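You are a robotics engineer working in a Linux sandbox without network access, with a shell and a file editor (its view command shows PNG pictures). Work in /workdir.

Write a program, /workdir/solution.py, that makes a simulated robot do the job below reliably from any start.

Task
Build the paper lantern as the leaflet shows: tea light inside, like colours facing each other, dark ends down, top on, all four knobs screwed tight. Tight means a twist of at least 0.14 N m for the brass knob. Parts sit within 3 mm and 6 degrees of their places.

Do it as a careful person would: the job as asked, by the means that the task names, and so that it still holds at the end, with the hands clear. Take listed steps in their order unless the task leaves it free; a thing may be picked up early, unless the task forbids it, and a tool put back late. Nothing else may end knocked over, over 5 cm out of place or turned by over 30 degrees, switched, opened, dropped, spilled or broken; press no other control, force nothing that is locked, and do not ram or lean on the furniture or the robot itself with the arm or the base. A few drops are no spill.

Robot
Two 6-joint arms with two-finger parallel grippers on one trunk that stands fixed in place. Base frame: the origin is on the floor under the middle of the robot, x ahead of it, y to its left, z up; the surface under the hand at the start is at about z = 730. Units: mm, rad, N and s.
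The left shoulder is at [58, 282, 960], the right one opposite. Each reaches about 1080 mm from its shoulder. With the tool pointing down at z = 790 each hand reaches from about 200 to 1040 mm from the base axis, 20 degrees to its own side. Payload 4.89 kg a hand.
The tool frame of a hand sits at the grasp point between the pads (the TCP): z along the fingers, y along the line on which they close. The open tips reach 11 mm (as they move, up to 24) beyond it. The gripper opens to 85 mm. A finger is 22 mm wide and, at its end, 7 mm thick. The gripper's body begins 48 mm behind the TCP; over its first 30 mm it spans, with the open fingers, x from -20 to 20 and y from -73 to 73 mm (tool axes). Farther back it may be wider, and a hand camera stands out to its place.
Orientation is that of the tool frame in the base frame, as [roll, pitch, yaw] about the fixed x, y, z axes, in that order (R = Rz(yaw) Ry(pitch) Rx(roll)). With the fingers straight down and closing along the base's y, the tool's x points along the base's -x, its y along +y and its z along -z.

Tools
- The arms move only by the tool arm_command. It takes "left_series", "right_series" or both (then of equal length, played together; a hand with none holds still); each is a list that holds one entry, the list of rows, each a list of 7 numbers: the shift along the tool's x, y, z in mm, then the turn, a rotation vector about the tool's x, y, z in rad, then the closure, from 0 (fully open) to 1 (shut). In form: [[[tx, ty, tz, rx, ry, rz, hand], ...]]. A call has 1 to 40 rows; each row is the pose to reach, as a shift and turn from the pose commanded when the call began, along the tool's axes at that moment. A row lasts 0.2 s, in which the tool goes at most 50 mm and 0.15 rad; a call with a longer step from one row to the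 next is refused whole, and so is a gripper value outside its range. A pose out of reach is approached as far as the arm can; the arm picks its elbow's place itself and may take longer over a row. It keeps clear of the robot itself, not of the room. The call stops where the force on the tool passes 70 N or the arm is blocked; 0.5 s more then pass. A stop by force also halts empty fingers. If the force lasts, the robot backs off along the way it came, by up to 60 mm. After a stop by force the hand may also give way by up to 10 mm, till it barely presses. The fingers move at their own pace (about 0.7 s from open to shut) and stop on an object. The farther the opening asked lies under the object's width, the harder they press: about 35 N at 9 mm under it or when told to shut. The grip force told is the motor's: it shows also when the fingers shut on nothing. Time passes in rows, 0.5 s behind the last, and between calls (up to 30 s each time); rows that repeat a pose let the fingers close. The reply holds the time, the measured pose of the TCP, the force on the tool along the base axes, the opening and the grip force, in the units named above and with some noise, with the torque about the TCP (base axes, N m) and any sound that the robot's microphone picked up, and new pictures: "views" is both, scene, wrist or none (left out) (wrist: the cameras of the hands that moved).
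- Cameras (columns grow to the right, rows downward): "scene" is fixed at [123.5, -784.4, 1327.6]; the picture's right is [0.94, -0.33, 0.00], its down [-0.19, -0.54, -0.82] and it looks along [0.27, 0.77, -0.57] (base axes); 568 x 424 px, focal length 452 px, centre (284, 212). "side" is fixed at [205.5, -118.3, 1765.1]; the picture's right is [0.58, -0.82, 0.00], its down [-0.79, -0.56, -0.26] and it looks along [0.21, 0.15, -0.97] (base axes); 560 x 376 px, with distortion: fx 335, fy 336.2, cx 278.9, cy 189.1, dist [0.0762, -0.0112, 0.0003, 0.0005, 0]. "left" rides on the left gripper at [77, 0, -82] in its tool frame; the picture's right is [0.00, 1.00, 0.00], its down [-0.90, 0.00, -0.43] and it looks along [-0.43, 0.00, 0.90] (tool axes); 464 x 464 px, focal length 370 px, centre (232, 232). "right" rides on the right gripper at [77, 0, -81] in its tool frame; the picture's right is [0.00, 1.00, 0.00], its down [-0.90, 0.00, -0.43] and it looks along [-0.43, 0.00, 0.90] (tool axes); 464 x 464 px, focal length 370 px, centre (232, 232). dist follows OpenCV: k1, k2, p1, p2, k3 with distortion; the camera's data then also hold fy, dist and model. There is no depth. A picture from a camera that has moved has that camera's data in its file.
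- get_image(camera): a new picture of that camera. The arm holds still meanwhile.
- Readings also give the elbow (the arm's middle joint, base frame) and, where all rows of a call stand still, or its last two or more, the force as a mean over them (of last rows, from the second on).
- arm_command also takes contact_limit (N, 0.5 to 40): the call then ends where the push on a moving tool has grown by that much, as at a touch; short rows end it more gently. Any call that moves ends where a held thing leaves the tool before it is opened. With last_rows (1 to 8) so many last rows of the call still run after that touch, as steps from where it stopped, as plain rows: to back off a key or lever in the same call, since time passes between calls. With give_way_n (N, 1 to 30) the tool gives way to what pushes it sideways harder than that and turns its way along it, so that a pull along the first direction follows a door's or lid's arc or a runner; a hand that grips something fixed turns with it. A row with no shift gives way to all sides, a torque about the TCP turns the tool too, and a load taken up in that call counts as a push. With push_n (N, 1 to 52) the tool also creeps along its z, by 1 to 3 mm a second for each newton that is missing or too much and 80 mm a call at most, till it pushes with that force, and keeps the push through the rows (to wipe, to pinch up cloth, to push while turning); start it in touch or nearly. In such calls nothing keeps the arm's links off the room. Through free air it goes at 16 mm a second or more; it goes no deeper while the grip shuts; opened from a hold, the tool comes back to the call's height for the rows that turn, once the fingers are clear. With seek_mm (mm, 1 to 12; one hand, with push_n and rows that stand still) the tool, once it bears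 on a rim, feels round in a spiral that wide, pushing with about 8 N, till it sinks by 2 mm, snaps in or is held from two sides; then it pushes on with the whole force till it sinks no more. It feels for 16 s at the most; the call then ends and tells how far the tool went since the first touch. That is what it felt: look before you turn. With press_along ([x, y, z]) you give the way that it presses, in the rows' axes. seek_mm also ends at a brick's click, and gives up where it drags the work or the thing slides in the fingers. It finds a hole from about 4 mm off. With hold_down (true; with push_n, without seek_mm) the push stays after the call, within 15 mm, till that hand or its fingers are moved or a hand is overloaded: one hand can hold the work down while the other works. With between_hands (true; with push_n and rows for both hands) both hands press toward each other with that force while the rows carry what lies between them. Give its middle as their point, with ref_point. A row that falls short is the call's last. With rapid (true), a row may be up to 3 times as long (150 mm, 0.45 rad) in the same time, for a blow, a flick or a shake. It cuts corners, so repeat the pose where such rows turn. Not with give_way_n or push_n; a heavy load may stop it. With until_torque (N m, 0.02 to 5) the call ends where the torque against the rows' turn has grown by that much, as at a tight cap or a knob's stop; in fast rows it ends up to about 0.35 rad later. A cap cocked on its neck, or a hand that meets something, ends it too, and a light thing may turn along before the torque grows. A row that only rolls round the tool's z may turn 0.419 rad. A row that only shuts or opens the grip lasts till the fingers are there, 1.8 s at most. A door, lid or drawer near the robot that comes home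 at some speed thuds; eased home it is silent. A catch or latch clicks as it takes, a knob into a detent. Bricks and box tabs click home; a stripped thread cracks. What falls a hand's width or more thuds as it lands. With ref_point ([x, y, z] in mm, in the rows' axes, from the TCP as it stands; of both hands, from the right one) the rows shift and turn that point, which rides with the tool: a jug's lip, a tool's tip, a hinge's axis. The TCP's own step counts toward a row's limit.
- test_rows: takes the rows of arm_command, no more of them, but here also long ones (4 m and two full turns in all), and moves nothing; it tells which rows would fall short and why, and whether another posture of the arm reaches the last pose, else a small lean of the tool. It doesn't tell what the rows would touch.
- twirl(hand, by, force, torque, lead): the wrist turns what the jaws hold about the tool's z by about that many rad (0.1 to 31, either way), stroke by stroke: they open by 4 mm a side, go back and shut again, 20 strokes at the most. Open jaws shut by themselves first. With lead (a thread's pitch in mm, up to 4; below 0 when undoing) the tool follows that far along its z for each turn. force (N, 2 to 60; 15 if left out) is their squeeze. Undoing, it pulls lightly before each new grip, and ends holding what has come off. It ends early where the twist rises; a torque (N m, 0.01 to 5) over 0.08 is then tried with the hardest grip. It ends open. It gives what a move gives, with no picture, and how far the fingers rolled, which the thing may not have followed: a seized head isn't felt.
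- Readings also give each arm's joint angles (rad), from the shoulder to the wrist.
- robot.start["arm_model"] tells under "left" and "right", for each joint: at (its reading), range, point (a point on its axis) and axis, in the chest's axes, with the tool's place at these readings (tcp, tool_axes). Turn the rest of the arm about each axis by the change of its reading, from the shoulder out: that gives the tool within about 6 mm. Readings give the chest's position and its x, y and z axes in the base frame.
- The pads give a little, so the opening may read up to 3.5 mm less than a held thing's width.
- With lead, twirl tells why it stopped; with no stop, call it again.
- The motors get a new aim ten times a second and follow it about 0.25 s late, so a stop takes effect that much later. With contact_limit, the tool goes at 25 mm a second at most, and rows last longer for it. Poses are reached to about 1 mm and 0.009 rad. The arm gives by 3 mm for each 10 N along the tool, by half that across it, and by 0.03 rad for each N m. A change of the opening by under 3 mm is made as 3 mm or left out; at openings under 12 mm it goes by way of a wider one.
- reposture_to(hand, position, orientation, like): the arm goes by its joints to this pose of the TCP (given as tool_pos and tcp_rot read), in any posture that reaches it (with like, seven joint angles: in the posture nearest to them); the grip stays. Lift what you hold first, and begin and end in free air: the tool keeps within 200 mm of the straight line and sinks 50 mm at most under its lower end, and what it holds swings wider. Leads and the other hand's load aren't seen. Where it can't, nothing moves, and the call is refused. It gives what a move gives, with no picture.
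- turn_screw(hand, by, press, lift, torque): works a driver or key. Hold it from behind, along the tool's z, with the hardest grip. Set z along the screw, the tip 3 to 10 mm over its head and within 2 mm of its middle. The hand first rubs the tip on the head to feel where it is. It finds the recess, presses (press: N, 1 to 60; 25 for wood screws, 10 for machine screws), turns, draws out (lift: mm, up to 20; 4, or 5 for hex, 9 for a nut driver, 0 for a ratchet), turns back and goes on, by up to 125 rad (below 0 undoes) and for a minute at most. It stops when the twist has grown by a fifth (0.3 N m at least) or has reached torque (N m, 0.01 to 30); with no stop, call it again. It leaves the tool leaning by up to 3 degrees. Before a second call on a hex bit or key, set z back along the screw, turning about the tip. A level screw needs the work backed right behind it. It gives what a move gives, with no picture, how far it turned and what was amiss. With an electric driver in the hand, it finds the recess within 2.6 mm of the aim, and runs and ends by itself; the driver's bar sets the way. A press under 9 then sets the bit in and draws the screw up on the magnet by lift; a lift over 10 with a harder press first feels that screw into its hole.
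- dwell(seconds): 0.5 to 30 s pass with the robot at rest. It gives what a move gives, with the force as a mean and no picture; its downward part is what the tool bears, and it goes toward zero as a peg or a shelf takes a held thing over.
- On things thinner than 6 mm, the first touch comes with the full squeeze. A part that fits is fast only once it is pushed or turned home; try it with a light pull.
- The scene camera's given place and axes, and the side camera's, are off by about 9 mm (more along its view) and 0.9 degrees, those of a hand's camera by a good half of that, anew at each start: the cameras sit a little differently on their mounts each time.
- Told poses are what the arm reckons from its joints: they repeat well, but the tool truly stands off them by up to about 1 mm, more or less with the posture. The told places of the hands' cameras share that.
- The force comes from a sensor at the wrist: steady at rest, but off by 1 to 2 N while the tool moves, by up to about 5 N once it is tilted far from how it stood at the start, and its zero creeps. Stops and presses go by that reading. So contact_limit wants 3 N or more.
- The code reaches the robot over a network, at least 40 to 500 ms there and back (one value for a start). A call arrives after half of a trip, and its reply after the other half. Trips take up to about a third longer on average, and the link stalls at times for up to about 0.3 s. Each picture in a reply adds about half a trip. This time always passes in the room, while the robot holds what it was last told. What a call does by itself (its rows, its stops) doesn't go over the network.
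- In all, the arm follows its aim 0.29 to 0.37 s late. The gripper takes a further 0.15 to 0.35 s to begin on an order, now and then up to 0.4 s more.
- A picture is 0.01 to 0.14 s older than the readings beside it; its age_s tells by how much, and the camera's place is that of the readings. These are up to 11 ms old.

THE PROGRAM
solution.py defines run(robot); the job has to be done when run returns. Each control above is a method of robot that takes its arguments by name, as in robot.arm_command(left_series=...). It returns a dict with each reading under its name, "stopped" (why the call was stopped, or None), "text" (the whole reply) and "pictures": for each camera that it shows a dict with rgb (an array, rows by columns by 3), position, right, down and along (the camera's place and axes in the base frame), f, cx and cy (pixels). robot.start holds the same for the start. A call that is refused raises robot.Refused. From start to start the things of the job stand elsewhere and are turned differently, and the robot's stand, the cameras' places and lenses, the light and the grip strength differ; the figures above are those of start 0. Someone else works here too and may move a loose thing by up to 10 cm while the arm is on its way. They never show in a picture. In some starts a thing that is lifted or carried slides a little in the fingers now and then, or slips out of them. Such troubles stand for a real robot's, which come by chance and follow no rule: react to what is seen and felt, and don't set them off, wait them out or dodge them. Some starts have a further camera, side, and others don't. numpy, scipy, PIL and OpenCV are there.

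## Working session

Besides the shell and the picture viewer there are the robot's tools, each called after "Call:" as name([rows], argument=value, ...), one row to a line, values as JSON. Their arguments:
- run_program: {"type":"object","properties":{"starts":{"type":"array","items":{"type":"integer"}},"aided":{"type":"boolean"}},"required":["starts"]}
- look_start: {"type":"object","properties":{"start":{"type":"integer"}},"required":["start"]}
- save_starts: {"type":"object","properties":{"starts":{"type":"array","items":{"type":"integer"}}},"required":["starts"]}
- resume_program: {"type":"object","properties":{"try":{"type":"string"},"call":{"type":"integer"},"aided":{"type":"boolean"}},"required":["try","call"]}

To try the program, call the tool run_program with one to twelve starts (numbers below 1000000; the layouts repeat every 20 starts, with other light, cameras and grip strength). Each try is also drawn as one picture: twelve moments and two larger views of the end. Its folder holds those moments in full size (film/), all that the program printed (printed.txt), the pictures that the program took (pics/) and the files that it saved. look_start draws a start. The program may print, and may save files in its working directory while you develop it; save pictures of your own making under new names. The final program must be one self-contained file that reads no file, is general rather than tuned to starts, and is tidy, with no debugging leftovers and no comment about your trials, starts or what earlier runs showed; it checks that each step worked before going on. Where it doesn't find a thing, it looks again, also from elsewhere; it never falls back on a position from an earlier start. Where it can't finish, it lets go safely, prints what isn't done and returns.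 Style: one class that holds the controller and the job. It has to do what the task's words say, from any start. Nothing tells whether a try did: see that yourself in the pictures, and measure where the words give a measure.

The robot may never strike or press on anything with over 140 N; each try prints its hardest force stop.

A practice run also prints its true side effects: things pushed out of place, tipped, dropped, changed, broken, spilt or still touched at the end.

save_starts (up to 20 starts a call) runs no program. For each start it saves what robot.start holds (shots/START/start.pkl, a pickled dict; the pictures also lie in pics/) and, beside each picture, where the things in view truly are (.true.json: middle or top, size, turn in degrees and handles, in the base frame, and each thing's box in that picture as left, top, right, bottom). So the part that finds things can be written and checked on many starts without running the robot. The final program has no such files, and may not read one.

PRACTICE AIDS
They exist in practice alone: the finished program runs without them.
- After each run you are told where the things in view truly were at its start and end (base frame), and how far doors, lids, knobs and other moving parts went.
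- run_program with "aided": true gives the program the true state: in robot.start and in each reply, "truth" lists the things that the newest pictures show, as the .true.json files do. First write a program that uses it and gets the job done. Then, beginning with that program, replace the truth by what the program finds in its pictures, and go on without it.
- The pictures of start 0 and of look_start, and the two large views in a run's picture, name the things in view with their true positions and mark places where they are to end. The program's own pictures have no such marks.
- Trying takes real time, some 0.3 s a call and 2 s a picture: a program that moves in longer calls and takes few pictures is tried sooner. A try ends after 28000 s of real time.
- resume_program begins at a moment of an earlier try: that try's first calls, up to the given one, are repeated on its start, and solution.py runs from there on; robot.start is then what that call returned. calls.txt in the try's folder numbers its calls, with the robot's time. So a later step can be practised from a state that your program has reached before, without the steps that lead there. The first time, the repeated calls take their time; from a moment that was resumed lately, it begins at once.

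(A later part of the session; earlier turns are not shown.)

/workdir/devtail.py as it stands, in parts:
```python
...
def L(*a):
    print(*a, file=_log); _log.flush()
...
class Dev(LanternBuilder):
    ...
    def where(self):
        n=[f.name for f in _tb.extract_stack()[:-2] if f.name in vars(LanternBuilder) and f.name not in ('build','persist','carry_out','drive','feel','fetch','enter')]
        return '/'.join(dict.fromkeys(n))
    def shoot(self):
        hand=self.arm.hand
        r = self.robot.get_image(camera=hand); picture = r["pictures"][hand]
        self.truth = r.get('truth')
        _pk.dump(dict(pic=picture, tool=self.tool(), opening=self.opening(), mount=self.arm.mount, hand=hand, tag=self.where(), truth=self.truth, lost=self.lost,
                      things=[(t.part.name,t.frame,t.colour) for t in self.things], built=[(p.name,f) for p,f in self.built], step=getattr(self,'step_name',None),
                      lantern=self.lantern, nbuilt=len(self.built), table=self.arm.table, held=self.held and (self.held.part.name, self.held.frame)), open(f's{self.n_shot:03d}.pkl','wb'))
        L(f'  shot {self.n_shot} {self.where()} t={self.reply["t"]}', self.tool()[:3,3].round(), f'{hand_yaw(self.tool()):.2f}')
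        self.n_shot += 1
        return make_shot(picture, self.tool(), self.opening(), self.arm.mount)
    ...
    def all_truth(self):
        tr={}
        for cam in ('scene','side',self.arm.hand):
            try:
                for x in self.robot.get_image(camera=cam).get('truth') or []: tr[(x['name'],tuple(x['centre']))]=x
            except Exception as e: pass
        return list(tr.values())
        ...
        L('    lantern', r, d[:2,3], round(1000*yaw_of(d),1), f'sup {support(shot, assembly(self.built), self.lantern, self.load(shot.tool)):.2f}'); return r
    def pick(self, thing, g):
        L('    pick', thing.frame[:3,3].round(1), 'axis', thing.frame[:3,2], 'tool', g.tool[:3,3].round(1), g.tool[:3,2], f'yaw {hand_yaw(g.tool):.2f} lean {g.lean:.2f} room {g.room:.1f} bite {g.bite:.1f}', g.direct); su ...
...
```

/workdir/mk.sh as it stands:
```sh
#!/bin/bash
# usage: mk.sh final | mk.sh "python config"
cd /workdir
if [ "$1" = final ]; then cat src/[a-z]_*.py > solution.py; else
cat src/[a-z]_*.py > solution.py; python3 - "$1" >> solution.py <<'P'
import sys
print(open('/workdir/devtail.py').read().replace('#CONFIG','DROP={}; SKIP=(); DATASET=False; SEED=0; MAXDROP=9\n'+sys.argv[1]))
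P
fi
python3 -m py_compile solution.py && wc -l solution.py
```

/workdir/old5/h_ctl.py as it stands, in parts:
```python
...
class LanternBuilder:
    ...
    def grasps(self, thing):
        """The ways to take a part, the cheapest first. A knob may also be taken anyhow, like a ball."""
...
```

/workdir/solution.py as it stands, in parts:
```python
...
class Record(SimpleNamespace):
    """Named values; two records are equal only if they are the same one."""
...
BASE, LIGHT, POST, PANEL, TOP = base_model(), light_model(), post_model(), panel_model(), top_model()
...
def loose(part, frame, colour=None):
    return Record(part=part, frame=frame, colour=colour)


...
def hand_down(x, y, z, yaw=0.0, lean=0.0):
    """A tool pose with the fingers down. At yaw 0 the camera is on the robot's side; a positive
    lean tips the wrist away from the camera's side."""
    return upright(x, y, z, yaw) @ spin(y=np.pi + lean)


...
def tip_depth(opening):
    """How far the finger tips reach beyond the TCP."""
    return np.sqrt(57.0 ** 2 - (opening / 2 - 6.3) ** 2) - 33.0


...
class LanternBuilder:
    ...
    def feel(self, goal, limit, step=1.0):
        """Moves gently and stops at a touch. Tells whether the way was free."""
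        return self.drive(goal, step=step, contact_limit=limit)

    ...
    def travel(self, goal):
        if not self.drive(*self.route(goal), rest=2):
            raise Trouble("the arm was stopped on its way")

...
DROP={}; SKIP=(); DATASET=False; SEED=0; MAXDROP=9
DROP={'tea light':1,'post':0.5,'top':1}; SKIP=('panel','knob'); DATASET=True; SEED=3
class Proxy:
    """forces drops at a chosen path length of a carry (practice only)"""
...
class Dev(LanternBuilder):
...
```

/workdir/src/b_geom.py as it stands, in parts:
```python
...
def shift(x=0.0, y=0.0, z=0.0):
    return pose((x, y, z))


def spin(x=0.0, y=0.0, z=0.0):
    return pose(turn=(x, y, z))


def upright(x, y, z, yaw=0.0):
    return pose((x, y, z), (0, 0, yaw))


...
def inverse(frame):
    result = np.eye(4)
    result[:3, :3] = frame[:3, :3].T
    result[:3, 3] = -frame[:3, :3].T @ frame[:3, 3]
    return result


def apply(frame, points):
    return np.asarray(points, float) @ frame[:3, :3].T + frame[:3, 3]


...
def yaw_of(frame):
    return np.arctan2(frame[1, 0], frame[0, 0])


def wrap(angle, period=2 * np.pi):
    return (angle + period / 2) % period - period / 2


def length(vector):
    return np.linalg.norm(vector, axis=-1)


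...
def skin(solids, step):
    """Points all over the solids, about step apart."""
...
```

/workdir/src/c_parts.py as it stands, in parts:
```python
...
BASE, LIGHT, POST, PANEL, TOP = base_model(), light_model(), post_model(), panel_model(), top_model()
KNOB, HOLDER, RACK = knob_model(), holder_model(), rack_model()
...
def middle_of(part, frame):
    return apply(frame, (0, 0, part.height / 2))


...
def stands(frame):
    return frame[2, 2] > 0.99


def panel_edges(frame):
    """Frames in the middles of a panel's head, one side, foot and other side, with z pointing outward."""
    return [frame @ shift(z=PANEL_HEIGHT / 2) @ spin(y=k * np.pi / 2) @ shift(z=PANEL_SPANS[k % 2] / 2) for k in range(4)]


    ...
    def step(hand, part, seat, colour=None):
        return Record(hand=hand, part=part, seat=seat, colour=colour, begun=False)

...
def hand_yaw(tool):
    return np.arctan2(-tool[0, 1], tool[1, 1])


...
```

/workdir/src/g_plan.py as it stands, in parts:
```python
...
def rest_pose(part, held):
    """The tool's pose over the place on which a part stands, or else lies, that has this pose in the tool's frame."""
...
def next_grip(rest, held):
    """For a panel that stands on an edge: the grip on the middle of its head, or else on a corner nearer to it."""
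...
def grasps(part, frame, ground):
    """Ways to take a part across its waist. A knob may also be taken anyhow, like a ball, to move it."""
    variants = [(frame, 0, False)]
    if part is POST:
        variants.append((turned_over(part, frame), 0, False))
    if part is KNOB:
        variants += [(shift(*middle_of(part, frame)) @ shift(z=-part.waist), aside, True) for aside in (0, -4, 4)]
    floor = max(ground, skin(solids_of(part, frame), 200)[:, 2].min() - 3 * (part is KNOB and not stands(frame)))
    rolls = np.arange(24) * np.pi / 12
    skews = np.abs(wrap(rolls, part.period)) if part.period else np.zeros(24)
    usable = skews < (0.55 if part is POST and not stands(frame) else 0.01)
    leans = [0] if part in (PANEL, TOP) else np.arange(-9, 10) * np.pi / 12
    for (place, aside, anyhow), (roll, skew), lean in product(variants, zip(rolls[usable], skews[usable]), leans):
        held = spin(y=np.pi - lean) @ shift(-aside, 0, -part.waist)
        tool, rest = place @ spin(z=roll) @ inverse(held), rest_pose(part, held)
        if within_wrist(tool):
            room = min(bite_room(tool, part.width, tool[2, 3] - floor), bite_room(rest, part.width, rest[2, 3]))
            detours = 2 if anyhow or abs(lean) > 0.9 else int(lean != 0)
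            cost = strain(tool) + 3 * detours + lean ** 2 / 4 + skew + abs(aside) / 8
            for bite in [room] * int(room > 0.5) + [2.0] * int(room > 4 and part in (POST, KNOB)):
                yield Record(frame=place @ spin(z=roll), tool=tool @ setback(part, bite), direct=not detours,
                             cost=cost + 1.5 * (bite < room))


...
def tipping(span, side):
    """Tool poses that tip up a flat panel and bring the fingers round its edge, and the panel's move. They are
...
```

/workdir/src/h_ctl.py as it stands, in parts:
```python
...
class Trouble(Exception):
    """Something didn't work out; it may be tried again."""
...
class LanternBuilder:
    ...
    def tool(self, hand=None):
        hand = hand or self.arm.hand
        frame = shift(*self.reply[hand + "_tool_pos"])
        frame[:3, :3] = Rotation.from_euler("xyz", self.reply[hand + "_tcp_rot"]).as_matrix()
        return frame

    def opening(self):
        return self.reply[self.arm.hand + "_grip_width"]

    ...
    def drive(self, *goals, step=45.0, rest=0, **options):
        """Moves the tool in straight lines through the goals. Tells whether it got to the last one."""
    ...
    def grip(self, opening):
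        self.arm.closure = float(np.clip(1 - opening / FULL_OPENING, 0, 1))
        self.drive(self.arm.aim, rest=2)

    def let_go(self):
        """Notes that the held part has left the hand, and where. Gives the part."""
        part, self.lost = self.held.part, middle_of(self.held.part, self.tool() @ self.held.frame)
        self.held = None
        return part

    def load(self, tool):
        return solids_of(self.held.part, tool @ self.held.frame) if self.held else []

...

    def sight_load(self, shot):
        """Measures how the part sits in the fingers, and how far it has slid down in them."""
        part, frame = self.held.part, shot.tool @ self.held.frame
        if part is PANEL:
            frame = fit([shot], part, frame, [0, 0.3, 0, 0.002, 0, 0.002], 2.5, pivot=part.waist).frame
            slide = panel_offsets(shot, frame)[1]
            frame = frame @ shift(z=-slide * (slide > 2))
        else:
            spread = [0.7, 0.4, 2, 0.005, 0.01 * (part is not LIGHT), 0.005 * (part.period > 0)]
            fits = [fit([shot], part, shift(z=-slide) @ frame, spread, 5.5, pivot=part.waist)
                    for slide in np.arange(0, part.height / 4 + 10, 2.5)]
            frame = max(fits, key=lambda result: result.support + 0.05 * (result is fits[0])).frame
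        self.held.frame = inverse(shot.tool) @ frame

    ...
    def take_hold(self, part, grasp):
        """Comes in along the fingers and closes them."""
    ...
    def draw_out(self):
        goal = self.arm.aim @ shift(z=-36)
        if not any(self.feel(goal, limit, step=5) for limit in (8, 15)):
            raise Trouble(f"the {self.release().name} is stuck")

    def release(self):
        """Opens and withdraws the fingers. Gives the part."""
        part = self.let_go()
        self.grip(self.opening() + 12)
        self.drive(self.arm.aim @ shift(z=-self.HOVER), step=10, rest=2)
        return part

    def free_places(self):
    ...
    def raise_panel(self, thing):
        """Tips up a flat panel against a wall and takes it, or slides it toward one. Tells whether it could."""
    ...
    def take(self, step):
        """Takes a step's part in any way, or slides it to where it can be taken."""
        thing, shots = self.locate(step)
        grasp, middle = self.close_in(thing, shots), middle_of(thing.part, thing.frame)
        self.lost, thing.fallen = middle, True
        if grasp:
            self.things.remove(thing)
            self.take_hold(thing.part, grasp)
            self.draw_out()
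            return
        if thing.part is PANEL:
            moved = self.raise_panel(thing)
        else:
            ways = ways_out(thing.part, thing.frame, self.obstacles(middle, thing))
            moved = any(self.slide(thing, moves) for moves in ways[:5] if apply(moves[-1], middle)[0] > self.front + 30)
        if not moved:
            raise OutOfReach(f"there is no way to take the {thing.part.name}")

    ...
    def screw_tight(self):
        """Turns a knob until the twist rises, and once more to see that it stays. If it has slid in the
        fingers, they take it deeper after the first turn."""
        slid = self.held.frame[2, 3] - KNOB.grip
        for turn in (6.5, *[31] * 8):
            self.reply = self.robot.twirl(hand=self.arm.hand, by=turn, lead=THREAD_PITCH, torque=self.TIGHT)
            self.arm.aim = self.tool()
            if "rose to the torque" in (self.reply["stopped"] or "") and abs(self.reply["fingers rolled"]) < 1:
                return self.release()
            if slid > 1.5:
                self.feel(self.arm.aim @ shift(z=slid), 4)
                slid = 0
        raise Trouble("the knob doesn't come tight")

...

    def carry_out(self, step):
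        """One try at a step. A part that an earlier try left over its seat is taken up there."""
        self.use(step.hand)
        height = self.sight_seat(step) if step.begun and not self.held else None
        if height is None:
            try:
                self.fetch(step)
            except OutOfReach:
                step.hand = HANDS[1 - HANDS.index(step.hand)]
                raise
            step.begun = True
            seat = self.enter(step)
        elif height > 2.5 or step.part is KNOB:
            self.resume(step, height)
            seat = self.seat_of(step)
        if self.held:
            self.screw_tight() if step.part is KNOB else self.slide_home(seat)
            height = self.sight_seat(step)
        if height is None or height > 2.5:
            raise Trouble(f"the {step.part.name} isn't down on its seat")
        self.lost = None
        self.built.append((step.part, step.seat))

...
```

```bash
cd /workdir && cat > ed.py <<'EOF'
class Ed:
    def __init__(s,p): s.p='/workdir/'+p; s.t=open(s.p).read()
    def rep(s,a,b,n=1):
        assert s.t.count(a)==n,(a,s.t.count(a)); s.t=s.t.replace(a,b); return s
    def between(s,a,b,new):
        i=s.t.index(a); j=s.t.index(b,i); s.t=s.t[:i]+new+s.t[j:]; return s
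    def save(s): open(s.p,'w').write(s.t)
EOF
python3 - <<'EOF'
from ed import Ed
e=Ed('src/h_ctl.py')
e.rep('''    def release(self):
        """Opens and withdraws the fingers. Gives the part."""
        part = self.let_go()
        self.grip(self.opening() + 12)
        self.drive(self.arm.aim @ shift(z=-self.HOVER), step=10, rest=2)
        return part
''','''    def release(self):
        """Opens the fingers and withdraws them."""
        if self.held:
            self.let_go()
        self.grip(self.opening() + 12)
        self.drive(self.arm.aim @ shift(z=-self.HOVER), step=10, rest=2)
''')
e.rep('''            raise Trouble(f"the {self.release().name} is stuck")
''','''            self.release()
            raise Trouble("the part is stuck")
''')
e.rep('''        slid = self.held.frame[2, 3] - KNOB.grip
''','''        slid = self.held.frame[2, 3] - KNOB.grip
        self.let_go()
''')
e.rep("moved = self.raise_panel(thing)","moved = not stands(thing.frame) and self.raise_panel(thing)")
e.save()
e=Ed('devtail.py')
e.between("    def carry_out(self, step):","    def sight_load(self, shot):",'''    def true_of(self, name, at):
        c=[x for x in self.all_truth() if name in x['name'] and 'holder' not in x['name']]
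        if not c: return ''
        x=min(c,key=lambda x:length(np.array(x['centre'])-at)); return f"TRUE {x['centre']} t{x['tilt']} y{x['yaw']}"
    def carry_out(self, step):
        L('STEP', step.part.name, step.colour, step.hand, 't', self.reply['t'], 'cpu', round(_time.process_time())); self.step_name=(step.part.name,step.colour)
        p=self.robot; p.left=None; name=step.part.name
        first=not getattr(step,'tried',False); step.tried=True
        if (first or AGAIN) and p.rng.random()<DROP.get(name,0)*(1 if first else AGAIN) and self.drops.get(name,0)<MAXDROP:
            p.parts=[step.part]; p.left=p.rng.uniform(*{'tea light':(40,480),'post':(50,400),'panel':(60,430),'top':(40,380),'knob':(40,600)}[name]); L('  force drop at',round(p.left))
        try: return super().carry_out(step)
        except Trouble as t:
            ph='/'.join(dict.fromkeys(f.name for f in _tb.extract_tb(t.__traceback__) if f.name not in ('carry_out','drive','feel')))
            L('TROUBLE', t, ph, '(forced)' if 'forced' in (self.reply['stopped'] or '') else '')
            if 'slipped' in str(t):
                self.drops[name]=self.drops.get(name,0)+1
                L('DROP', name, 'at', self.lost.round(), 'base', self.lantern[:2,3].round())
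            raise
    def hunt(self, step, place):
        global find_fallen
        _f=find_fallen; out=[]
        def f(*a): out.append(_f(*a)); return out[-1]
        find_fallen=f
        try: r=super().hunt(step,place)
        finally: find_fallen=_f
        s=out[0]; m=middle_of(step.part,s.frame)
        L(f'  HUNT s{self.n_shot-1} sup {s.support:.2f} n {s.count:.0f} m {s.merit:.1f}', m.round(), 'axis', s.frame[:3,2], f'ny {abs(s.frame[2,1]):.2f}', self.true_of(step.part.name,m) if self.truth else ''); return r
    def refresh(self, shots):
        a=[(t,t.frame) for t in self.things if t.part in (RACK,HOLDER,TOP)]; l=self.lantern; super().refresh(shots)
        mv=[(n,(g-f)[:2,3].round(1),round(float(np.degrees(wrap(yaw_of(g)-yaw_of(f)))),1)) for n,f,g in [('lantern',l,self.lantern)]+[(t.part.name,f,t.frame) for t,f in a] if length((g-f)[:2,3])>2]
        if mv: L('    moved',*mv)
    def slide(self, thing, moves):
        m=middle_of(thing.part,thing.frame); r=super().slide(thing,moves); L('  SLIDE',r,len(moves),m.round(),'->',self.lost.round(),'of',apply(moves[-1],m).round(),f'turn {yaw_of(moves[-1]):.2f}', 'cpu', round(_time.process_time())); return r
    def tip_up(self, thing, tools, move):
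        L('  TIP', dict(self.wall_uses), tools[1][:3,3].round(), f'yaw {hand_yaw(tools[1]):.2f}..{hand_yaw(tools[-1]):.2f}'); super().tip_up(thing,tools,move); L('  TIPPED')
    def shift_grip(self):
        super().shift_grip(); f=self.tool()@self.held.frame; L('  SHIFTED', self.held.direct, self.held.frame[:3,3].round(1), middle_of(PANEL,f).round(1), self.true_of('panel',middle_of(PANEL,f)) if self.truth else '')
    def set_down(self, *later):
        p=super().set_down(*later); L('  SETDOWN', p[:3,3].round(), f'yaw {hand_yaw(self.tool()):.2f} foot {skin(self.load(self.tool()),200)[:,2].min()-self.arm.table:.1f}'); return p
''')
e.between("    def pick(self, thing, g):","    def release(self):",'''    def take_hold(self, part, g):
        L('    pick', g.frame[:3,3].round(1), 'tool', g.tool[:3,3].round(1), g.tool[:3,2], f'yaw {hand_yaw(g.tool):.2f} room {getattr(g,"room",0):.1f} cost {getattr(g,"cost",0):.1f}', g.direct); super().take_hold(part, g)
''')
e.rep("not in ('build','persist','carry_out','drive','feel','fetch','enter')","not in ('build','persist','carry_out','drive','feel','fetch','enter','take','locate')")
e.rep("""        L(f'  shot {self.n_shot}""","""        if 'look_around' not in self.where(): L(f'  shot {self.n_shot}""")
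e.rep("things=[(t.part.name,t.frame,t.colour) for t in self.things]","bounds=(self.front,self.back), things=[(t.part.name,t.frame,t.colour) for t in self.things]")
e.save()
EOF
sed -i 's/MAXDROP=9\\n/MAXDROP=9; AGAIN=0\\n/' mk.sh
cat > lg.sh <<'EOF'
#!/bin/bash
# usage: lg.sh run from_pattern n [width] ; env G = grep filter
sed 's/  */ /g; s/\[ /[/g; s/\. *\]/]/g; s/\. / /g; s/\.0\([],]\)/\1/g; s/array//g' runs/$1/log.txt | grep -v calibrate | awk -v pat="$2" '$0~pat{p=1} p' | grep -E "${G:-.}" | head -${3:-40} | cut -c1-${4:-190}
EOF
python3 - <<'EOF'
from dev import *
import time
# offline smoke tests of the planners
for part,frame in ((POST,upright(400,0,730)),(POST,shift(400,0,738.8)@spin(y=np.pi/2)),(KNOB,upright(400,0,730)),(KNOB,shift(400,0,751.5)@spin(y=np.pi)),(LIGHT,upright(400,0,730)),(LIGHT,shift(400,0,765)@spin(y=2.36)),(TOP,upright(400,0,730,1.0)),(PANEL,upright(400,0,738,1.0))):
    t=time.time(); g=sorted(grasps(part,frame,730),key=lambda g:g.cost); print(part.name,len(g),round(time.time()-t,2),g and (g[0].tool[:3,3],g[0].tool[:3,2],g[0].direct,g[0].cost))
for k in range(4):
    held=inverse(panel_edges(shift())[k]@shift(z=-10)@spin(y=np.pi))
    for i in range(5):
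        rest=rest_pose(PANEL,held); p=rest@held; g=next_grip(rest,held); print(k,'tool',rest[:3,3],rest[:3,2],'head',p[:3,2],'next',g[:3,3],g[:3,2]); held=inverse(g)@p
        if stands(p): break
T,m=tipping(104,-1); print(len(T)); print(np.round([length((a-b)[:3,3]) for a,b in zip(T,T[1:])],1))
EOF
```

```text
post 42 0.02 (array([400.,   0., 830.]), array([-0.,  0., -1.]), True, np.float64(0.0))
post 20 0.09 (array([495.006,   0.   , 757.481]), array([-0.259,  0.   , -0.966]), False, np.float64(6.530590767707854))
knob 912 0.25 (array([400.,   0., 758.]), array([-0.,  0., -1.]), True, np.float64(0.0))
knob 722 0.23 (array([400.  ,   0.  , 757.75]), array([-0.,  0., -1.]), False, np.float64(6.0))
tea light 133 0.06 (array([400.,   0., 760.]), array([-0.,  0., -1.]), True, np.float64(0.0))
tea light 16 0.05 (array([412.736,   0.   , 775.526]), array([-0.262,  0.   , -0.965]), False, np.float64(7.201821023120303))
top 2 0.0 (array([400.,   0., 774.]), array([-0., -0., -1.]), True, np.float64(0.13))
panel 2 0.0 (array([400.,   0., 832.]), array([-0., -0., -1.]), True, np.float64(0.13))
0 tool [-0.  0. 94.] [ 0.  0. -1.] head [0. 0. 1.] next [ 0.  0. 94.] [ 0.  0. -1.]
1 tool [ 0.  0. 78.] [ 0.  0. -1.] head [-1.  0.  0.] next [-42.101   0.     78.101] [ 0.707  0.    -0.707]
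1 tool [34.101  0.    94.101] [-0.707  0.    -0.707] head [-0.  0.  1.] next [-0.  0. 94.] [ 0.  0. -1.]
2 tool [-0.  0. 94.] [ 0.  0. -1.] head [-0.  0. -1.] next [34.101  0.    94.101] [-0.707  0.    -0.707]
2 tool [-42.101   0.     78.101] [ 0.707  0.    -0.707] head [ 1.  0. -0.] next [42.101  0.    78.101] [-0.707  0.    -0.707]
2 tool [-34.101   0.     94.101] [ 0.707  0.    -0.707] head [0. 0. 1.] next [ 0.  0. 94.] [ 0.  0. -1.]
3 tool [ 0.  0. 78.] [ 0.  0. -1.] head [ 1.  0. -0.] next [42.101  0.    78.101] [-0.707  0.    -0.707]
3 tool [-34.101   0.     94.101] [ 0.707  0.    -0.707] head [0. 0. 1.] next [ 0.  0. 94.] [ 0.  0. -1.]
40
[ 1.6  1.6  1.6  1.6  1.6  1.6  1.3  1.3  1.3  1.4  2.2  2.2  2.2  2.2  2.2  2.2  2.3  3.5  6.3  6.3  6.3  6.3  6.3  6.3  6.2  6.2  5.9  4.4  4.5  4.7  4.5  4.3  4.1
  3.8  3.6  3.3 21.1 16.  19. ]
```

```bash
cd /workdir && python3 - <<'EOF'
from ed import Ed
e=Ed('src/g_plan.py')
e.rep("detours = 2 if anyhow or abs(lean) > 0.9 else int(lean != 0)","detours = 3 if anyhow else 2 if abs(lean) > 0.9 else int(lean != 0)")
e.rep("[room] * int(room > 0.5) +","[room] * int(room > (-3 if part is POST else 0.5)) +")
e.save()
EOF
./mk.sh "DROP={'panel':1.0}; SKIP=('tea light','knob','top'); MAXDROP=2"
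```

```text
2043 solution.py
```

Call:
run_program(starts=[9,10,11,13], aided=true)

```text
start 9: the program ran to its end; ended at 4927 s after 3177 calls; force stops 0; side effects: none; picture: runs/034_start9/film.png
truly, at the start (base frame, mm): lantern base middle [422.0, 15.0, 802.0], turned -101.0 degrees; battery tea light middle [437.0, -230.0, 756.0], turned -90.0 degrees; grooved post middle [502.0, -155.0, 793.0], turned -90.0 degrees; grooved post middle [502.0, -205.0, 793.0], turned -90.0 degrees; grooved post middle [502.0, -255.0, 793.0], turned -90.0 degrees; grooved post middle [502.0, -305.0, 793.0], turned -90.0 degrees; orange paper panel middle [373.0, 228.0, 790.0], turned -81.0 degrees; pink paper panel middle [418.0, 235.0, 790.0], turned -81.0 degrees; orange paper panel middle [462.0, 242.0, 790.0], turned -81.0 degrees; pink paper panel middle [507.0, 249.0, 790.0], turned -81.0 degrees; lantern top middle [589.0, 68.0, 753.0], turned -90.0 degrees; brass knob middle [375.0, -155.0, 749.0], turned -90.0 degrees; brass knob middle [586.0, -224.0, 741.0], turned -22.0 degrees; brass knob middle [534.0, -314.0, 749.0], turned -90.0 degrees; brass knob middle [287.0, -215.0, 741.0], turned -20.0 degrees; post holder middle [440.0, -230.0, 749.0], turned -90.0 degrees
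truly, at the end (base frame, mm): lantern base middle [415.0, 9.0, 802.0], turned -96.0 degrees; battery tea light middle [437.0, -230.0, 756.0], turned -90.0 degrees; grooved post middle [470.0, 54.0, 802.0], turned 174.0 degrees; grooved post middle [461.0, -46.0, 802.0], turned 174.0 degrees; grooved post middle [371.0, 65.0, 802.0], turned 174.0 degrees; grooved post middle [361.0, -35.0, 802.0], turned -96.0 degrees; orange paper panel middle [295.0, 21.0, 731.0], turned 80.0 degrees; pink paper panel middle [317.0, 274.0, 790.0], turned -93.0 degrees; orange paper panel middle [466.0, 4.0, 804.0], turned 85.0 degrees; pink paper panel middle [364.0, 270.0, 790.0], turned -93.0 degrees; lantern top middle [589.0, 68.0, 753.0], turned -90.0 degrees; brass knob middle [375.0, -155.0, 749.0], turned -90.0 degrees; brass knob middle [586.0, -224.0, 741.0], turned -22.0 degrees; brass knob middle [534.0, -314.0, 749.0], turned -90.0 degrees; brass knob middle [287.0, -215.0, 741.0], turned -20.0 degrees; orange t-shirt middle [651.0, 603.0, 766.0], its own corners (two of the hem, then the upper outer ends) [[655.0, 524.0, 735.0], [647.0, 596.0, 735.0], [749.0, 652.0, 735.0], [574.0, 548.0, 735.0]], the middle of its top edge [674.0, 687.0, 739.0], 21% lying open
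the panel slipped out of the fingers; trying again
the panel couldn't be stood up; trying again
the panel couldn't be stood up; trying again
the panel slipped out of the fingers; trying again
the fingers met something on the way to the panel; trying again
the fingers met something on the way to the panel; trying again
solution.py:406: RuntimeWarning: divide by zero encountered in divide
  reach = 1 - 0.3 / length(rays)
the fingers met something on the way to the panel; trying again
the fingers met something on the way to the panel; trying again
the fingers met something on the way to the panel; trying again
the panel couldn't be stood up; trying again
the panel couldn't be stood up; trying again
the panel couldn't be stood up; trying again
the fingers didn't close on the panel; giving up
Not done: panel, panel, panel

start 10: the program ran to its end; ended at 995 s after 528 calls; force stops 0; side effects: none; picture: runs/034_start10/film.png
truly, at the start (base frame, mm): lantern base middle [482.0, -7.0, 802.0], turned -91.0 degrees; battery tea light middle [487.0, -280.0, 756.0], turned -90.0 degrees; grooved post middle [552.0, -205.0, 793.0], turned -90.0 degrees; grooved post middle [552.0, -255.0, 793.0], turned -90.0 degrees; grooved post middle [552.0, -305.0, 793.0], turned -90.0 degrees; grooved post middle [552.0, -355.0, 793.0], turned -90.0 degrees; orange paper panel middle [419.0, 205.0, 790.0], turned -106.0 degrees; pink paper panel middle [462.0, 192.0, 790.0], turned -106.0 degrees; orange paper panel middle [505.0, 180.0, 790.0], turned -106.0 degrees; pink paper panel middle [549.0, 167.0, 790.0], turned -106.0 degrees; lantern top middle [642.0, 10.0, 753.0], turned -92.0 degrees; brass knob middle [425.0, -205.0, 749.0], turned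 -90.0 degrees; brass knob middle [403.0, -432.0, 741.0], turned -106.0 degrees; brass knob middle [348.0, -295.0, 741.0], turned -121.0 degrees; brass knob middle [703.0, -251.0, 741.0], turned -177.0 degrees; panel holder middle [484.0, 186.0, 748.0], turned -106.0 degrees
truly, at the end (base frame, mm): lantern base middle [482.0, -7.0, 802.0], turned -91.0 degrees; battery tea light middle [487.0, -280.0, 756.0], turned -90.0 degrees; grooved post middle [533.0, 41.0, 802.0], turned -1.0 degrees; grooved post middle [531.0, -57.0, 802.0], turned -1.0 degrees; grooved post middle [434.0, 44.0, 802.0], turned -1.0 degrees; grooved post middle [431.0, -56.0, 802.0], turned -91.0 degrees; orange paper panel middle [412.0, 260.0, 790.0], turned -106.0 degrees; pink paper panel middle [455.0, 248.0, 790.0], turned -106.0 degrees; orange paper panel middle [476.0, 242.0, 810.0], turned -106.0 degrees; pink paper panel middle [542.0, 223.0, 790.0], turned -106.0 degrees; lantern top middle [642.0, 10.0, 753.0], turned -92.0 degrees; brass knob middle [425.0, -205.0, 749.0], turned -90.0 degrees; brass knob middle [403.0, -432.0, 741.0], turned -106.0 degrees; brass knob middle [348.0, -295.0, 741.0], turned -121.0 degrees; brass knob middle [703.0, -251.0, 741.0], turned -177.0 degrees; post holder middle [490.0, -280.0, 749.0], turned -90.0 degrees
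the panel slipped out of the fingers; trying again
the fingers didn't close on the panel; trying again
the fingers didn't close on the panel; trying again
the fingers didn't close on the panel; trying again
the fingers didn't close on the panel; trying again
the fingers didn't close on the panel; trying again
the fingers didn't close on the panel; trying again
the fingers didn't close on the panel; trying again
the fingers didn't close on the panel; trying again
the fingers didn't close on the panel; giving up
Not done: panel, panel, panel, panel

start 11: the program ran to its end; ended at 702 s after 390 calls; force stops 0; side effects: none; picture: runs/034_start11/film.png
truly, at the start (base frame, mm): lantern base middle [366.0, 78.0, 802.0], turned -93.0 degrees; battery tea light middle [387.0, -180.0, 756.0], turned -90.0 degrees; grooved post middle [452.0, -105.0, 793.0], turned -90.0 degrees; grooved post middle [452.0, -155.0, 793.0], turned -90.0 degrees; grooved post middle [452.0, -205.0, 793.0], turned -90.0 degrees; grooved post middle [452.0, -255.0, 793.0], turned -90.0 degrees; orange paper panel middle [322.0, 274.0, 790.0], turned -88.0 degrees; pink paper panel middle [367.0, 276.0, 790.0], turned -88.0 degrees; orange paper panel middle [412.0, 278.0, 790.0], turned -88.0 degrees; pink paper panel middle [457.0, 280.0, 790.0], turned -88.0 degrees; lantern top middle [544.0, 105.0, 753.0], turned -84.0 degrees; brass knob middle [325.0, -105.0, 749.0], turned -90.0 degrees; brass knob middle [539.0, -254.0, 741.0], turned -56.0 degrees; brass knob middle [532.0, -182.0, 741.0], turned 153.0 degrees; brass knob middle [265.0, -236.0, 741.0], turned 34.0 degrees; lantern leaflet middle [767.0, 75.0, 863.0], turned -81.0 degrees
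truly, at the end (base frame, mm): lantern base middle [366.0, 78.0, 802.0], turned -93.0 degrees; battery tea light middle [387.0, -180.0, 756.0], turned -90.0 degrees; grooved post middle [418.0, 126.0, 802.0], turned -3.0 degrees; grooved post middle [414.0, 26.0, 802.0], turned -2.0 degrees; grooved post middle [319.0, 131.0, 802.0], turned -3.0 degrees; grooved post middle [313.0, 31.0, 802.0], turned -93.0 degrees; orange paper panel middle [416.0, 76.0, 804.0], turned 87.0 degrees; pink paper panel middle [369.0, 128.0, 804.0], turned -3.0 degrees; orange paper panel middle [316.0, 81.0, 804.0], turned -93.0 degrees; pink paper panel middle [363.0, 28.0, 804.0], turned -3.0 degrees; lantern top middle [544.0, 105.0, 753.0], turned -84.0 degrees; brass knob middle [325.0, -105.0, 749.0], turned -90.0 degrees; brass knob middle [539.0, -254.0, 741.0], turned -56.0 degrees; brass knob middle [532.0, -182.0, 741.0], turned 153.0 degrees; brass knob middle [265.0, -236.0, 741.0], turned 34.0 degrees; panel holder middle [390.0, 277.0, 748.0], turned -87.0 degrees
the panel slipped out of the fingers; trying again
the panel slipped out of the fingers; trying again
the fingers met something on the way to the panel; trying again
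the fingers met something on the way to the panel; trying again
The lantern is built.

start 13: the program ran to its end; ended at 1259 s after 811 calls; force stops 0; side effects: none; picture: runs/034_start13/film.png
truly, at the start (base frame, mm): lantern base middle [573.0, 49.0, 802.0], turned -97.0 degrees; battery tea light middle [587.0, -180.0, 756.0], turned -90.0 degrees; grooved post middle [652.0, -105.0, 793.0], turned -90.0 degrees; grooved post middle [652.0, -155.0, 793.0], turned -90.0 degrees; grooved post middle [652.0, -205.0, 793.0], turned -90.0 degrees; grooved post middle [652.0, -255.0, 793.0], turned -90.0 degrees; orange paper panel middle [527.0, 300.0, 790.0], turned -94.0 degrees; pink paper panel middle [572.0, 297.0, 790.0], turned -94.0 degrees; orange paper panel middle [616.0, 294.0, 790.0], turned -94.0 degrees; pink paper panel middle [661.0, 291.0, 790.0], turned -94.0 degrees; lantern top middle [756.0, 102.0, 753.0], turned -92.0 degrees; brass knob middle [525.0, -105.0, 749.0], turned -90.0 degrees; brass knob middle [442.0, -265.0, 741.0], turned 167.0 degrees; brass knob middle [456.0, -180.0, 741.0], turned -62.0 degrees; brass knob middle [562.0, -243.0, 749.0], turned -172.0 degrees; panel holder middle [594.0, 296.0, 748.0], turned -94.0 degrees
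truly, at the end (base frame, mm): lantern base middle [584.0, 46.0, 802.0], turned -96.0 degrees; battery tea light middle [587.0, -180.0, 756.0], turned -90.0 degrees; grooved post middle [639.0, 90.0, 802.0], turned -6.0 degrees; grooved post middle [628.0, -9.0, 802.0], turned -7.0 degrees; grooved post middle [539.0, 101.0, 802.0], turned -2.0 degrees; grooved post middle [529.0, 2.0, 802.0], turned -97.0 degrees; orange paper panel middle [525.0, 260.0, 790.0], turned -94.0 degrees; pink paper panel middle [603.0, 230.0, 767.0], turned -94.0 degrees; orange paper panel middle [634.0, 40.0, 804.0], turned -96.0 degrees; pink paper panel middle [659.0, 251.0, 790.0], turned -94.0 degrees; lantern top middle [756.0, 102.0, 753.0], turned -92.0 degrees; brass knob middle [525.0, -105.0, 749.0], turned -90.0 degrees; brass knob middle [442.0, -265.0, 741.0], turned 167.0 degrees; brass knob middle [456.0, -180.0, 741.0], turned -62.0 degrees; brass knob middle [562.0, -243.0, 749.0], turned -172.0 degrees; panel holder middle [592.0, 256.0, 748.0], turned -94.0 degrees
the panel slipped out of the fingers; trying again
the panel slipped out of the fingers; trying again
there is no way to take the panel; trying again
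there is no way to take the panel; trying again
there is no way to take the panel; trying again
there is no way to take the panel; trying again
there is no way to take the panel; trying again
there is no way to take the panel; trying again
there is no way to take the panel; trying again
there is no way to take the panel; trying again
there is no way to take the panel; giving up
Not done: panel, panel, panel
```

```bash
cd /workdir && G='STEP|TROUBLE|HUNT|SLIDE|TIP|SHIFT|SETDOWN|moved|pick|DROP' ./lg.sh 034_start9 "STEP panel" 90 175
```

```text
STEP panel orange left t 307.6 cpu 17
 pick [374.4 227.4 737.5] tool [373.8 227.3 831.5] [0.01 0 -1] yaw -1.41 room 3.8 cost 0.2 True
TROUBLE the panel slipped out of the fingers enter/line_up/travel (forced)
DROP panel at [497 0 948] base [422 15]
STEP panel orange left t 336.8 cpu 18
 HUNT s46 sup 0.78 n 486 m 3.3 [470 141 749] axis [-0.14 0.92 0.36] ny 0.93 TRUE [470, 141, 750] t69 y8.0
 SLIDE True 12 [470 141 749] -> [450 126 749] of [450 126 749] turn 1.31 cpu 29
 moved ('panel rack', ([-35.3, 22.3]), -3.6)
 HUNT s50 sup 0.92 n 561 m 4.0 [436 155 749] axis [-0.3 0.91 0.3 ] ny 0.95 TRUE [436, 155, 750] t72 y17.0
 SLIDE True 12 [436 155 749] -> [441 145 749] of [441 145 749] turn 1.31 cpu 42
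 moved ('panel rack', ([-24.6, 15.2]), -2.5)
 HUNT s54 sup 0.89 n 531 m 3.9 [405 161 749] axis [-0.37 0.86 0.34] ny 0.94 TRUE [405, 161, 749] t70 y23.0
 SLIDE True 12 [405 161 749] -> [360 151 749] of [360 151 749] turn -0.26 cpu 56
 moved ('panel rack', ([-9.4, 0.6]), -0.4)
 HUNT s58 sup 0.92 n 569 m 4.1 [395 159 735] axis [-0.35 0.93 0.06] ny 1.00 TRUE [394, 159, 735] t86 y21.0
 SLIDE True 12 [395 159 735] -> [350 149 735] of [350 149 735] turn -0.26 cpu 68
 moved ('panel rack', ([3.5, -1]), 0.8)
 HUNT s62 sup 0.91 n 577 m 4.1 [391 156 735] axis [-0.33 0.94 0.06] ny 1.00 TRUE [391, 156, 735] t86 y19.0
 SLIDE True 12 [391 156 735] -> [341 146 735] of [341 146 735] turn -0.26 cpu 81
 HUNT s66 sup 0.89 n 559 m 4.0 [387 155 735] axis [-0.37 0.93 0.06] ny 1.00 TRUE [386, 155, 735] t86 y21.0
 SLIDE True 12 [387 155 735] -> [337 145 735] of [337 145 735] turn -0.26 cpu 91
 HUNT s70 sup 0.92 n 579 m 4.1 [383 155 734] axis [-0.39 0.92 0.06] ny 1.00 TRUE [382, 155, 735] t86 y23.0
 SLIDE True 12 [383 155 734] -> [333 145 734] of [333 145 734] turn -0.26 cpu 102
 HUNT s74 sup 0.94 n 573 m 4.2 [377 154 735] axis [-0.43 0.9 0.06] ny 1.00 TRUE [377, 154, 735] t86 y26.0
 SLIDE True 12 [377 154 735] -> [327 144 735] of [327 144 735] turn -0.26 cpu 116
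 HUNT s78 sup 0.86 n 528 m 4.2 [370 154 735] axis [-0.5 0.87 0.06] ny 1.00 TRUE [370, 154, 735] t87 y30.0
 SLIDE True 12 [370 154 735] -> [315 134 735] of [315 134 735] turn 0.00 cpu 126
 moved ('panel rack', ([-18.4, 1.9]), -3.3)
 HUNT s82 sup 0.95 n 593 m 4.1 [354 151 735] axis [-0.66 0.75 0.06] ny 1.00 TRUE [354, 151, 735] t86 y41.0
 SLIDE True 12 [354 151 735] -> [304 126 735] of [304 126 735] turn -0.26 cpu 137
 HUNT s86 sup 0.91 n 616 m 4.0 [349 149 734] axis [-0.71 0.7 0.05] ny 1.00 TRUE [348, 149, 735] t86 y45.0
 SLIDE True 12 [349 149 734] -> [309 134 734] of [309 134 734] turn -0.79 cpu 148
 moved ('panel rack', ([-4.5, -0.8]), -0.9)
 HUNT s90 sup 0.94 n 613 m 4.1 [344 148 734] axis [-0.76 0.65 0.07] ny 1.00 TRUE [343, 147, 735] t86 y49.0
 SLIDE True 12 [344 148 734] -> [299 128 734] of [299 128 734] turn -0.52 cpu 157
 moved ('panel rack', ([-2.9, -1.5]), -0.8)
 HUNT s94 sup 0.93 n 636 m 4.1 [338 145 735] axis [-0.8 0.6 0.07] ny 1.00 TRUE [338, 145, 735] t86 y53.0
 SLIDE True 12 [338 145 735] -> [298 125 735] of [298 125 735] turn -0.79 cpu 168
 moved ('panel rack', ([-7.5, -2.9]), -1.3)
 HUNT s98 sup 0.95 n 605 m 4.2 [330 136 730] axis [-0.83 0.55 -0] ny 1.00 TRUE [329, 136, 731] t90 y56.0
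 SLIDE True 28 [330 136 730] -> [290 41 730] of [290 41 730] turn -1.05 cpu 179
TROUBLE the panel couldn't be stood up fetch 
STEP panel orange left t 1008.8 cpu 179
 HUNT s104 sup 0.89 n 537 m 4.1 [295 72 730] axis [-0.92 0.4 -0.01] ny 1.00 TRUE [295, 71, 731] t90 y67.0
 SLIDE True 13 [295 72 730] -> [291 22 730] of [291 22 730] turn 0.31 cpu 188
 HUNT s108 sup 0.93 n 533 m 4.1 [289 27 730] axis [-0.95 0.32 0] ny 1.00 TRUE [289, 27, 731] t90 y71.0
 SLIDE True 3 [289 27 730] -> [291 27 730] of [291 27 730] turn 0.23 cpu 197
 HUNT s112 sup 0.92 n 527 m 4.1 [290 27 730] axis [-0.95 0.32 -0] ny 1.00 TRUE [289, 27, 731] t90 y71.0
 SLIDE True 3 [290 27 730] -> [291 27 730] of [291 27 730] turn 0.22 cpu 210
 HUNT s116 sup 0.94 n 562 m 4.1 [289 27 730] axis [-0.95 0.32 -0] ny 1.00 TRUE [289, 27, 731] t90 y71.0
 SLIDE True 3 [289 27 730] -> [291 27 730] of [291 27 730] turn 0.22 cpu 219
 HUNT s120 sup 0.94 n 564 m 4.1 [290 27 730] axis [-0.95 0.31 -0] ny 1.00 TRUE [289, 27, 731] t90 y72.0
 SLIDE True 3 [290 27 730] -> [291 26 730] of [291 26 730] turn 0.21 cpu 229
 HUNT s124 sup 0.96 n 603 m 4.1 [290 26 731] axis [-0.95 0.3 -0] ny 1.00 TRUE [289, 26, 731] t90 y72.0
 SLIDE True 3 [290 26 731] -> [291 26 731] of [291 26 731] turn 0.20 cpu 240
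 HUNT s128 sup 0.97 n 593 m 4.2 [289 26 731] axis [-0.95 0.3 -0] ny 1.00 TRUE [289, 26, 731] t90 y73.0
 SLIDE True 3 [289 26 731] -> [291 26 731] of [291 26 731] turn 0.20 cpu 254
 HUNT s132 sup 0.96 n 584 m 4.1 [289 26 730] axis [-0.96 0.3 -0] ny 1.00 TRUE [289, 26, 731] t90 y73.0
 SLIDE True 3 [289 26 730] -> [291 26 730] of [291 26 730] turn 0.20 cpu 267
 HUNT s136 sup 0.94 n 571 m 4.1 [290 26 731] axis [-0.96 0.29 -0] ny 1.00 TRUE [289, 26, 731] t90 y73.0
 SLIDE True 3 [290 26 731] -> [291 26 731] of [291 26 731] turn 0.20 cpu 281
 HUNT s140 sup 0.98 n 590 m 4.2 [290 26 731] axis [-0.96 0.3 -0] ny 1.00 TRUE [290, 26, 731] t90 y73.0
 SLIDE True 3 [290 26 731] -> [291 26 731] of [291 26 731] turn 0.20 cpu 294
 HUNT s144 sup 0.91 n 557 m 4.0 [289 26 731] axis [-0.96 0.29 -0] ny 1.00 TRUE [289, 26, 731] t90 y73.0
 SLIDE True 3 [289 26 731] -> [291 26 731] of [291 26 731] turn 0.19 cpu 308
 HUNT s148 sup 0.95 n 577 m 4.1 [289 26 731] axis [-0.96 0.29 -0] ny 1.00 TRUE [289, 26, 731] t90 y73.0
 SLIDE True 3 [289 26 731] -> [291 26 731] of [291 26 731] turn 0.19 cpu 321
 HUNT s152 sup 0.96 n 585 m 4.1 [289 25 731] axis [-0.96 0.29 -0] ny 1.00 TRUE [289, 26, 731] t90 y73.0
 SLIDE True 3 [289 25 731] -> [291 25 731] of [291 25 731] turn 0.19 cpu 332
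 HUNT s156 sup 0.93 n 573 m 4.1 [290 25 730] axis [-0.96 0.29 -0] ny 1.00 TRUE [289, 26, 731] t90 y73.0
 SLIDE True 3 [290 25 730] -> [291 25 730] of [291 25 730] turn 0.19 cpu 345
TROUBLE the panel couldn't be stood up fetch 
STEP panel orange left t 1606.4 cpu 345
 HUNT s162 sup 0.98 n 600 m 4.2 [289 26 730] axis [-0.96 0.29 -0] ny 1.00 TRUE [289, 26, 731] t90 y73.0
 SLIDE True 3 [289 26 730] -> [291 25 730] of [291 25 730] turn 0.19 cpu 358
 HUNT s166 sup 0.96 n 589 m 4.2 [289 25 730] axis [-0.96 0.28 -0] ny 1.00 TRUE [289, 25, 731] t90 y73.0
 SLIDE True 3 [289 25 730] -> [291 25 730] of [291 25 730] turn 0.19 cpu 369
 HUNT s170 sup 0.94 n 574 m 4.1 [289 25 730] axis [-0.96 0.27 -0] ny 1.00 TRUE [289, 25, 731] t90 y74.0
 SLIDE True 3 [289 25 730] -> [291 25 730] of [291 25 730] turn 0.17 cpu 381
 HUNT s174 sup 0.95 n 571 m 4.1 [289 25 731] axis [-0.96 0.27 -0] ny 1.00 TRUE [289, 25, 731] t90 y74.0
 SLIDE True 3 [289 25 731] -> [290 22 731] of [290 22 731] turn 0.17 cpu 392
 HUNT s178 sup 0.93 n 565 m 4.1 [289 22 730] axis [-0.96 0.28 0] ny 1.00 TRUE [289, 23, 731] t90 y74.0
 SLIDE True 3 [289 22 730] -> [290 22 730] of [290 22 730] turn 0.18 cpu 404
 HUNT s182 sup 0.94 n 561 m 4.1 [289 21 731] axis [-0.96 0.27 -0] ny 1.00 TRUE [289, 21, 731] t90 y74.0
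 SLIDE True 3 [289 21 731] -> [291 22 731] of [291 22 731] turn 0.18 cpu 414
 HUNT s186 sup 0.94 n 566 m 4.1 [289 21 731] axis [-0.96 0.27 -0] ny 1.00 TRUE [289, 22, 731] t90 y74.0
 SLIDE True 3 [289 21 731] -> [291 23 731] of [291 23 731] turn 0.17 cpu 427
 HUNT s190 sup 0.94 n 566 m 4.1 [289 22 730] axis [-0.96 0.27 -0] ny 1.00 TRUE [289, 22, 731] t90 y75.0
 SLIDE True 3 [289 22 730] -> [290 22 730] of [290 22 730] turn 0.17 cpu 439
 HUNT s194 sup 0.96 n 574 m 4.1 [289 22 731] axis [-0.97 0.25 -0] ny 1.00 TRUE [288, 22, 731] t90 y75.0
```

```bash
cd /workdir && sed -n '1,3p' runs/034_start9/calls.txt | cut -c1-200; grep -n "push_n" runs/034_start9/calls.txt | cut -c1-220 | sed -n '1,2p;15,19p'; G='stop' ./lg.sh 034_start9 "HUNT s46" 24 200
```

```text
1 3.4 s arm_command
2 3.5 s test_rows
3 7.5 s arm_command
 stop raise_panel/slide t=386.2 [470.6 140.4 777.2] goal [470.4 141.2 764.4] F [0.5, -0.5, 1.3] w 50.4 touch 
 stop raise_panel/slide t=431.3 [436 155.4 775.5] goal [436.2 155.4 763.4] F [0.2, -0.1, 1.2] w 50.4 touch 
 stop raise_panel/slide t=479.9 [404.8 161.5 774.6] goal [405 161.4 763.2] F [0.3, -0.2, 1.4] w 50.4 touch 
 stop raise_panel/slide t=524.7 [394.1 159.2 758.4] goal [394.7 159.2 748] F [0.2, 0.2, 1.3] w 50.4 touch 
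 stop raise_panel/slide t=570.0 [390.8 156.1 758.3] goal [391.4 156 748.2] F [0.6, -0.3, 1.3] w 50.4 touch 
 stop raise_panel/slide t=612.8 [387.1 154.7 758.1] goal [387 155.3 747.9] F [-0.1, 0.4, 0.8] w 50.0 touch 
 stop raise_panel/slide t=657.7 [382.3 155 758.3] goal [382.9 155 747.5] F [0.8, -0.1, 1.7] w 50.4 touch 
 stop raise_panel/slide t=703.6 [376.4 154.2 758.3] goal [377 154.5 748.4] F [0.3, -0.4, 1.4] w 50.4 touch 
 stop raise_panel/slide t=749.2 [370.2 154.2 758.5] goal [370.4 154 747.6] F [0.3, 0.4, 1.1] w 50.4 touch 
 stop raise_panel/slide t=798.8 [354.1 151.2 759.1] goal [354.4 151.4 748.5] F [0.4, -0.1, 1.8] w 50.4 touch 
 stop raise_panel/slide t=846.9 [348.6 148.7 758.9] goal [348.6 149.2 748.1] F [0.3, 0.3, 1.3] w 50.4 touch 
 stop raise_panel/slide t=894.8 [343.8 146.8 758.7] goal [343.5 147.5 747.7] F [0.4, 0.4, 1.5] w 50.4 touch 
 stop raise_panel/slide t=944.2 [337.7 144.6 758.7] goal [338.4 145.1 748.3] F [0.6, 0.2, 1.6] w 50.4 touch 
 stop raise_panel/slide t=992.8 [329.8 136.1 752.8] goal [329.7 136 742.5] F [0.3, 0.2, 1.5] w 50.4 touch 
 stop raise_panel/slide t=1051.9 [295.5 71.2 753.2] goal [295 71.5 742] F [0.1, 0.3, 1.2] w 50.0 touch 
 stop raise_panel/slide t=1092.9 [290.1 26.6 753.1] goal [289.5 27.1 742.6] F [-0.1, 0.6, 0.9] w 50.0 touch 
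 stop raise_panel/slide t=1135.0 [289.8 26.9 753] goal [289.8 27.1 742.5] F [-0.3, -0.3, 1.3] w 50.0 touch 
 stop raise_panel/slide t=1174.1 [289.7 27.1 753] goal [289.5 26.8 742.1] F [-0.1, 0, 1.5] w 50.0 touch 
 stop raise_panel/slide t=1212.8 [289.4 26.5 752.9] goal [289.6 26.5 742] F [0.3, 0, 0.8] w 50.0 touch 
 stop raise_panel/slide t=1253.4 [289.4 25.8 753] goal [289.7 26.4 742.8] F [-0.2, -0.1, 1] w 50.0 touch 
 stop raise_panel/slide t=1297.0 [288.8 26.4 753] goal [289.1 26 742.6] F [0.2, -0.1, 0.8] w 50.0 touch 
 stop raise_panel/slide t=1340.7 [289.5 26.1 753.1] goal [289.4 26 742.5] F [-0.1, 0.3, 1.1] w 50.0 touch 
 stop raise_panel/slide t=1383.3 [289 25.6 752.9] goal [289.6 26.1 742.7] F [-0.3, -0.3, 0.6] w 50.0 touch 
 stop raise_panel/slide t=1426.4 [289.6 25.8 752.9] goal [289.9 25.9 742.6] F [-0.1, 0.1, 0.8] w 50.0 touch 
```

```bash
cd /workdir && awk '$2>1060 && $2<1096' runs/034_start9/calls.txt | tr '\n' ';' | cut -c1-1500; cat > x0.py <<'EOF'
def flat_truth(b, near):
    t=[x for x in b.all_truth() if 'paper panel' in x['name']]
    return min(t,key=lambda x:length(np.array(x['centre'])-near))
def restored(robot, pkl):
    k=_pk.load(open(pkl,'rb')); b=Dev.__new__(Dev); p=Proxy.__new__(Proxy); p.r=robot; p.left=None; p.dev=b; p.rng=np.random.default_rng(SEED); b.robot=p
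    b.reply=robot.dwell(seconds=0.5)
    P={p.name:p for p in (BASE,LIGHT,POST,PANEL,TOP,KNOB,HOLDER,RACK)}
    b.arm=Record(hand=k['hand'],closure=1-b.reply[k['hand']+'_grip_width']/85.2,table=k['table'],mount=k['mount']); b.arm.closure=max(b.arm.closure,0); b.arm.aim=b.tool(); b.arms={k['hand']:b.arm}
    b.lantern=k['lantern']; b.built=[(P[n],f) for n,f in k['built']]
    b.things=[loose(P[n],f,c) for n,f,c in k['things']]; b.held=None; b.lost=k.get('lost')
    b.front,b.back=k['bounds']; b.wall_uses=Counter(); b.slot_colours=k.get('slots',{}); b.truth=[1]
    return b
EOF
cat > x3.py <<'EOF'
def run(robot):
    b=restored(robot,'/workdir/runs/034_start9/s108.pkl'); L('bounds',b.front,b.back)
    near=np.array([289,27,731.])
    def state():
        nonlocal near
        t=flat_truth(b,near); near=np.array(t['centre'],float); return near.copy(), t['yaw']
    for op,push,move in [(50,10,(0,-30,0)),(50,4,(0,-30,0)),(80,10,(0,0,0.4)),(80,4,(0,0,-0.4)),(80,20,(0,0,0.4)),(80,4,(0,40,-0.4)),(80,10,(0,-40,0.4)),(80,2,(0,40,0)),(50,4,(0,-40,-0.4)),(0,4,(0,40,0))]:
        c,y=state(); yaw=wrap(np.radians(y),np.pi)
        tool=hand_down(*c[:2],b.arm.table+2.3+tip_depth(op),yaw)
        b.arm.closure=1-op/85; b.travel(shift(z=15)@tool); b.feel(shift(z=-8)@tool,3,step=1.5); z=b.tool()[2,3]
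        goal=shift(move[0],move[1])@b.arm.aim@spin(z=-move[2])
        b.drive(b.arm.aim,goal,step=7,rest=1,push_n=push,press_along=list(-b.arm.aim[2,:3]))
        F=b.reply['left_contact_force']; tq=b.reply['left_torque']; dz=b.tool()[2,3]-z; dy=hand_yaw(b.tool())-yaw; txt=b.reply['text']
        b.arm.aim=b.tool(); b.drive(shift(z=22)@b.arm.aim,step=6,rest=2)
        c2,y2=state(); L(op,push,move,'->',c2-c,f'{np.radians(y2-y):.2f} hand {dy:.2f} dz {dz:.1f}',F,tq)
    L(txt)
EOF
./mk.sh "" && cat x0.py x3.py >> solution.py
```

```text
613 1061.1 s arm_command;614 1061.2 s get_image;615 1061.3 s test_rows;616 1066.1 s arm_command;617 1066.2 s get_image;618 1066.4 s test_rows;619 1066.5 s test_rows;620 1066.7 s test_rows;621 1066.8 s test_rows;622 1066.9 s test_rows;623 1067.0 s test_rows;624 1067.1 s test_rows;625 1071.1 s arm_command;626 1071.2 s get_image;627 1071.4 s test_rows;628 1075.0 s arm_command;629 1075.1 s get_image;630 1083.1 s get_image;631 1083.3 s get_image;632 1083.5 s get_image;633 1084.3 s test_rows;634 1084.7 s test_rows;635 1088.9 s arm_command;636 1092.9 s arm_command;637 1094.7 s arm_command;
2043 solution.py
```

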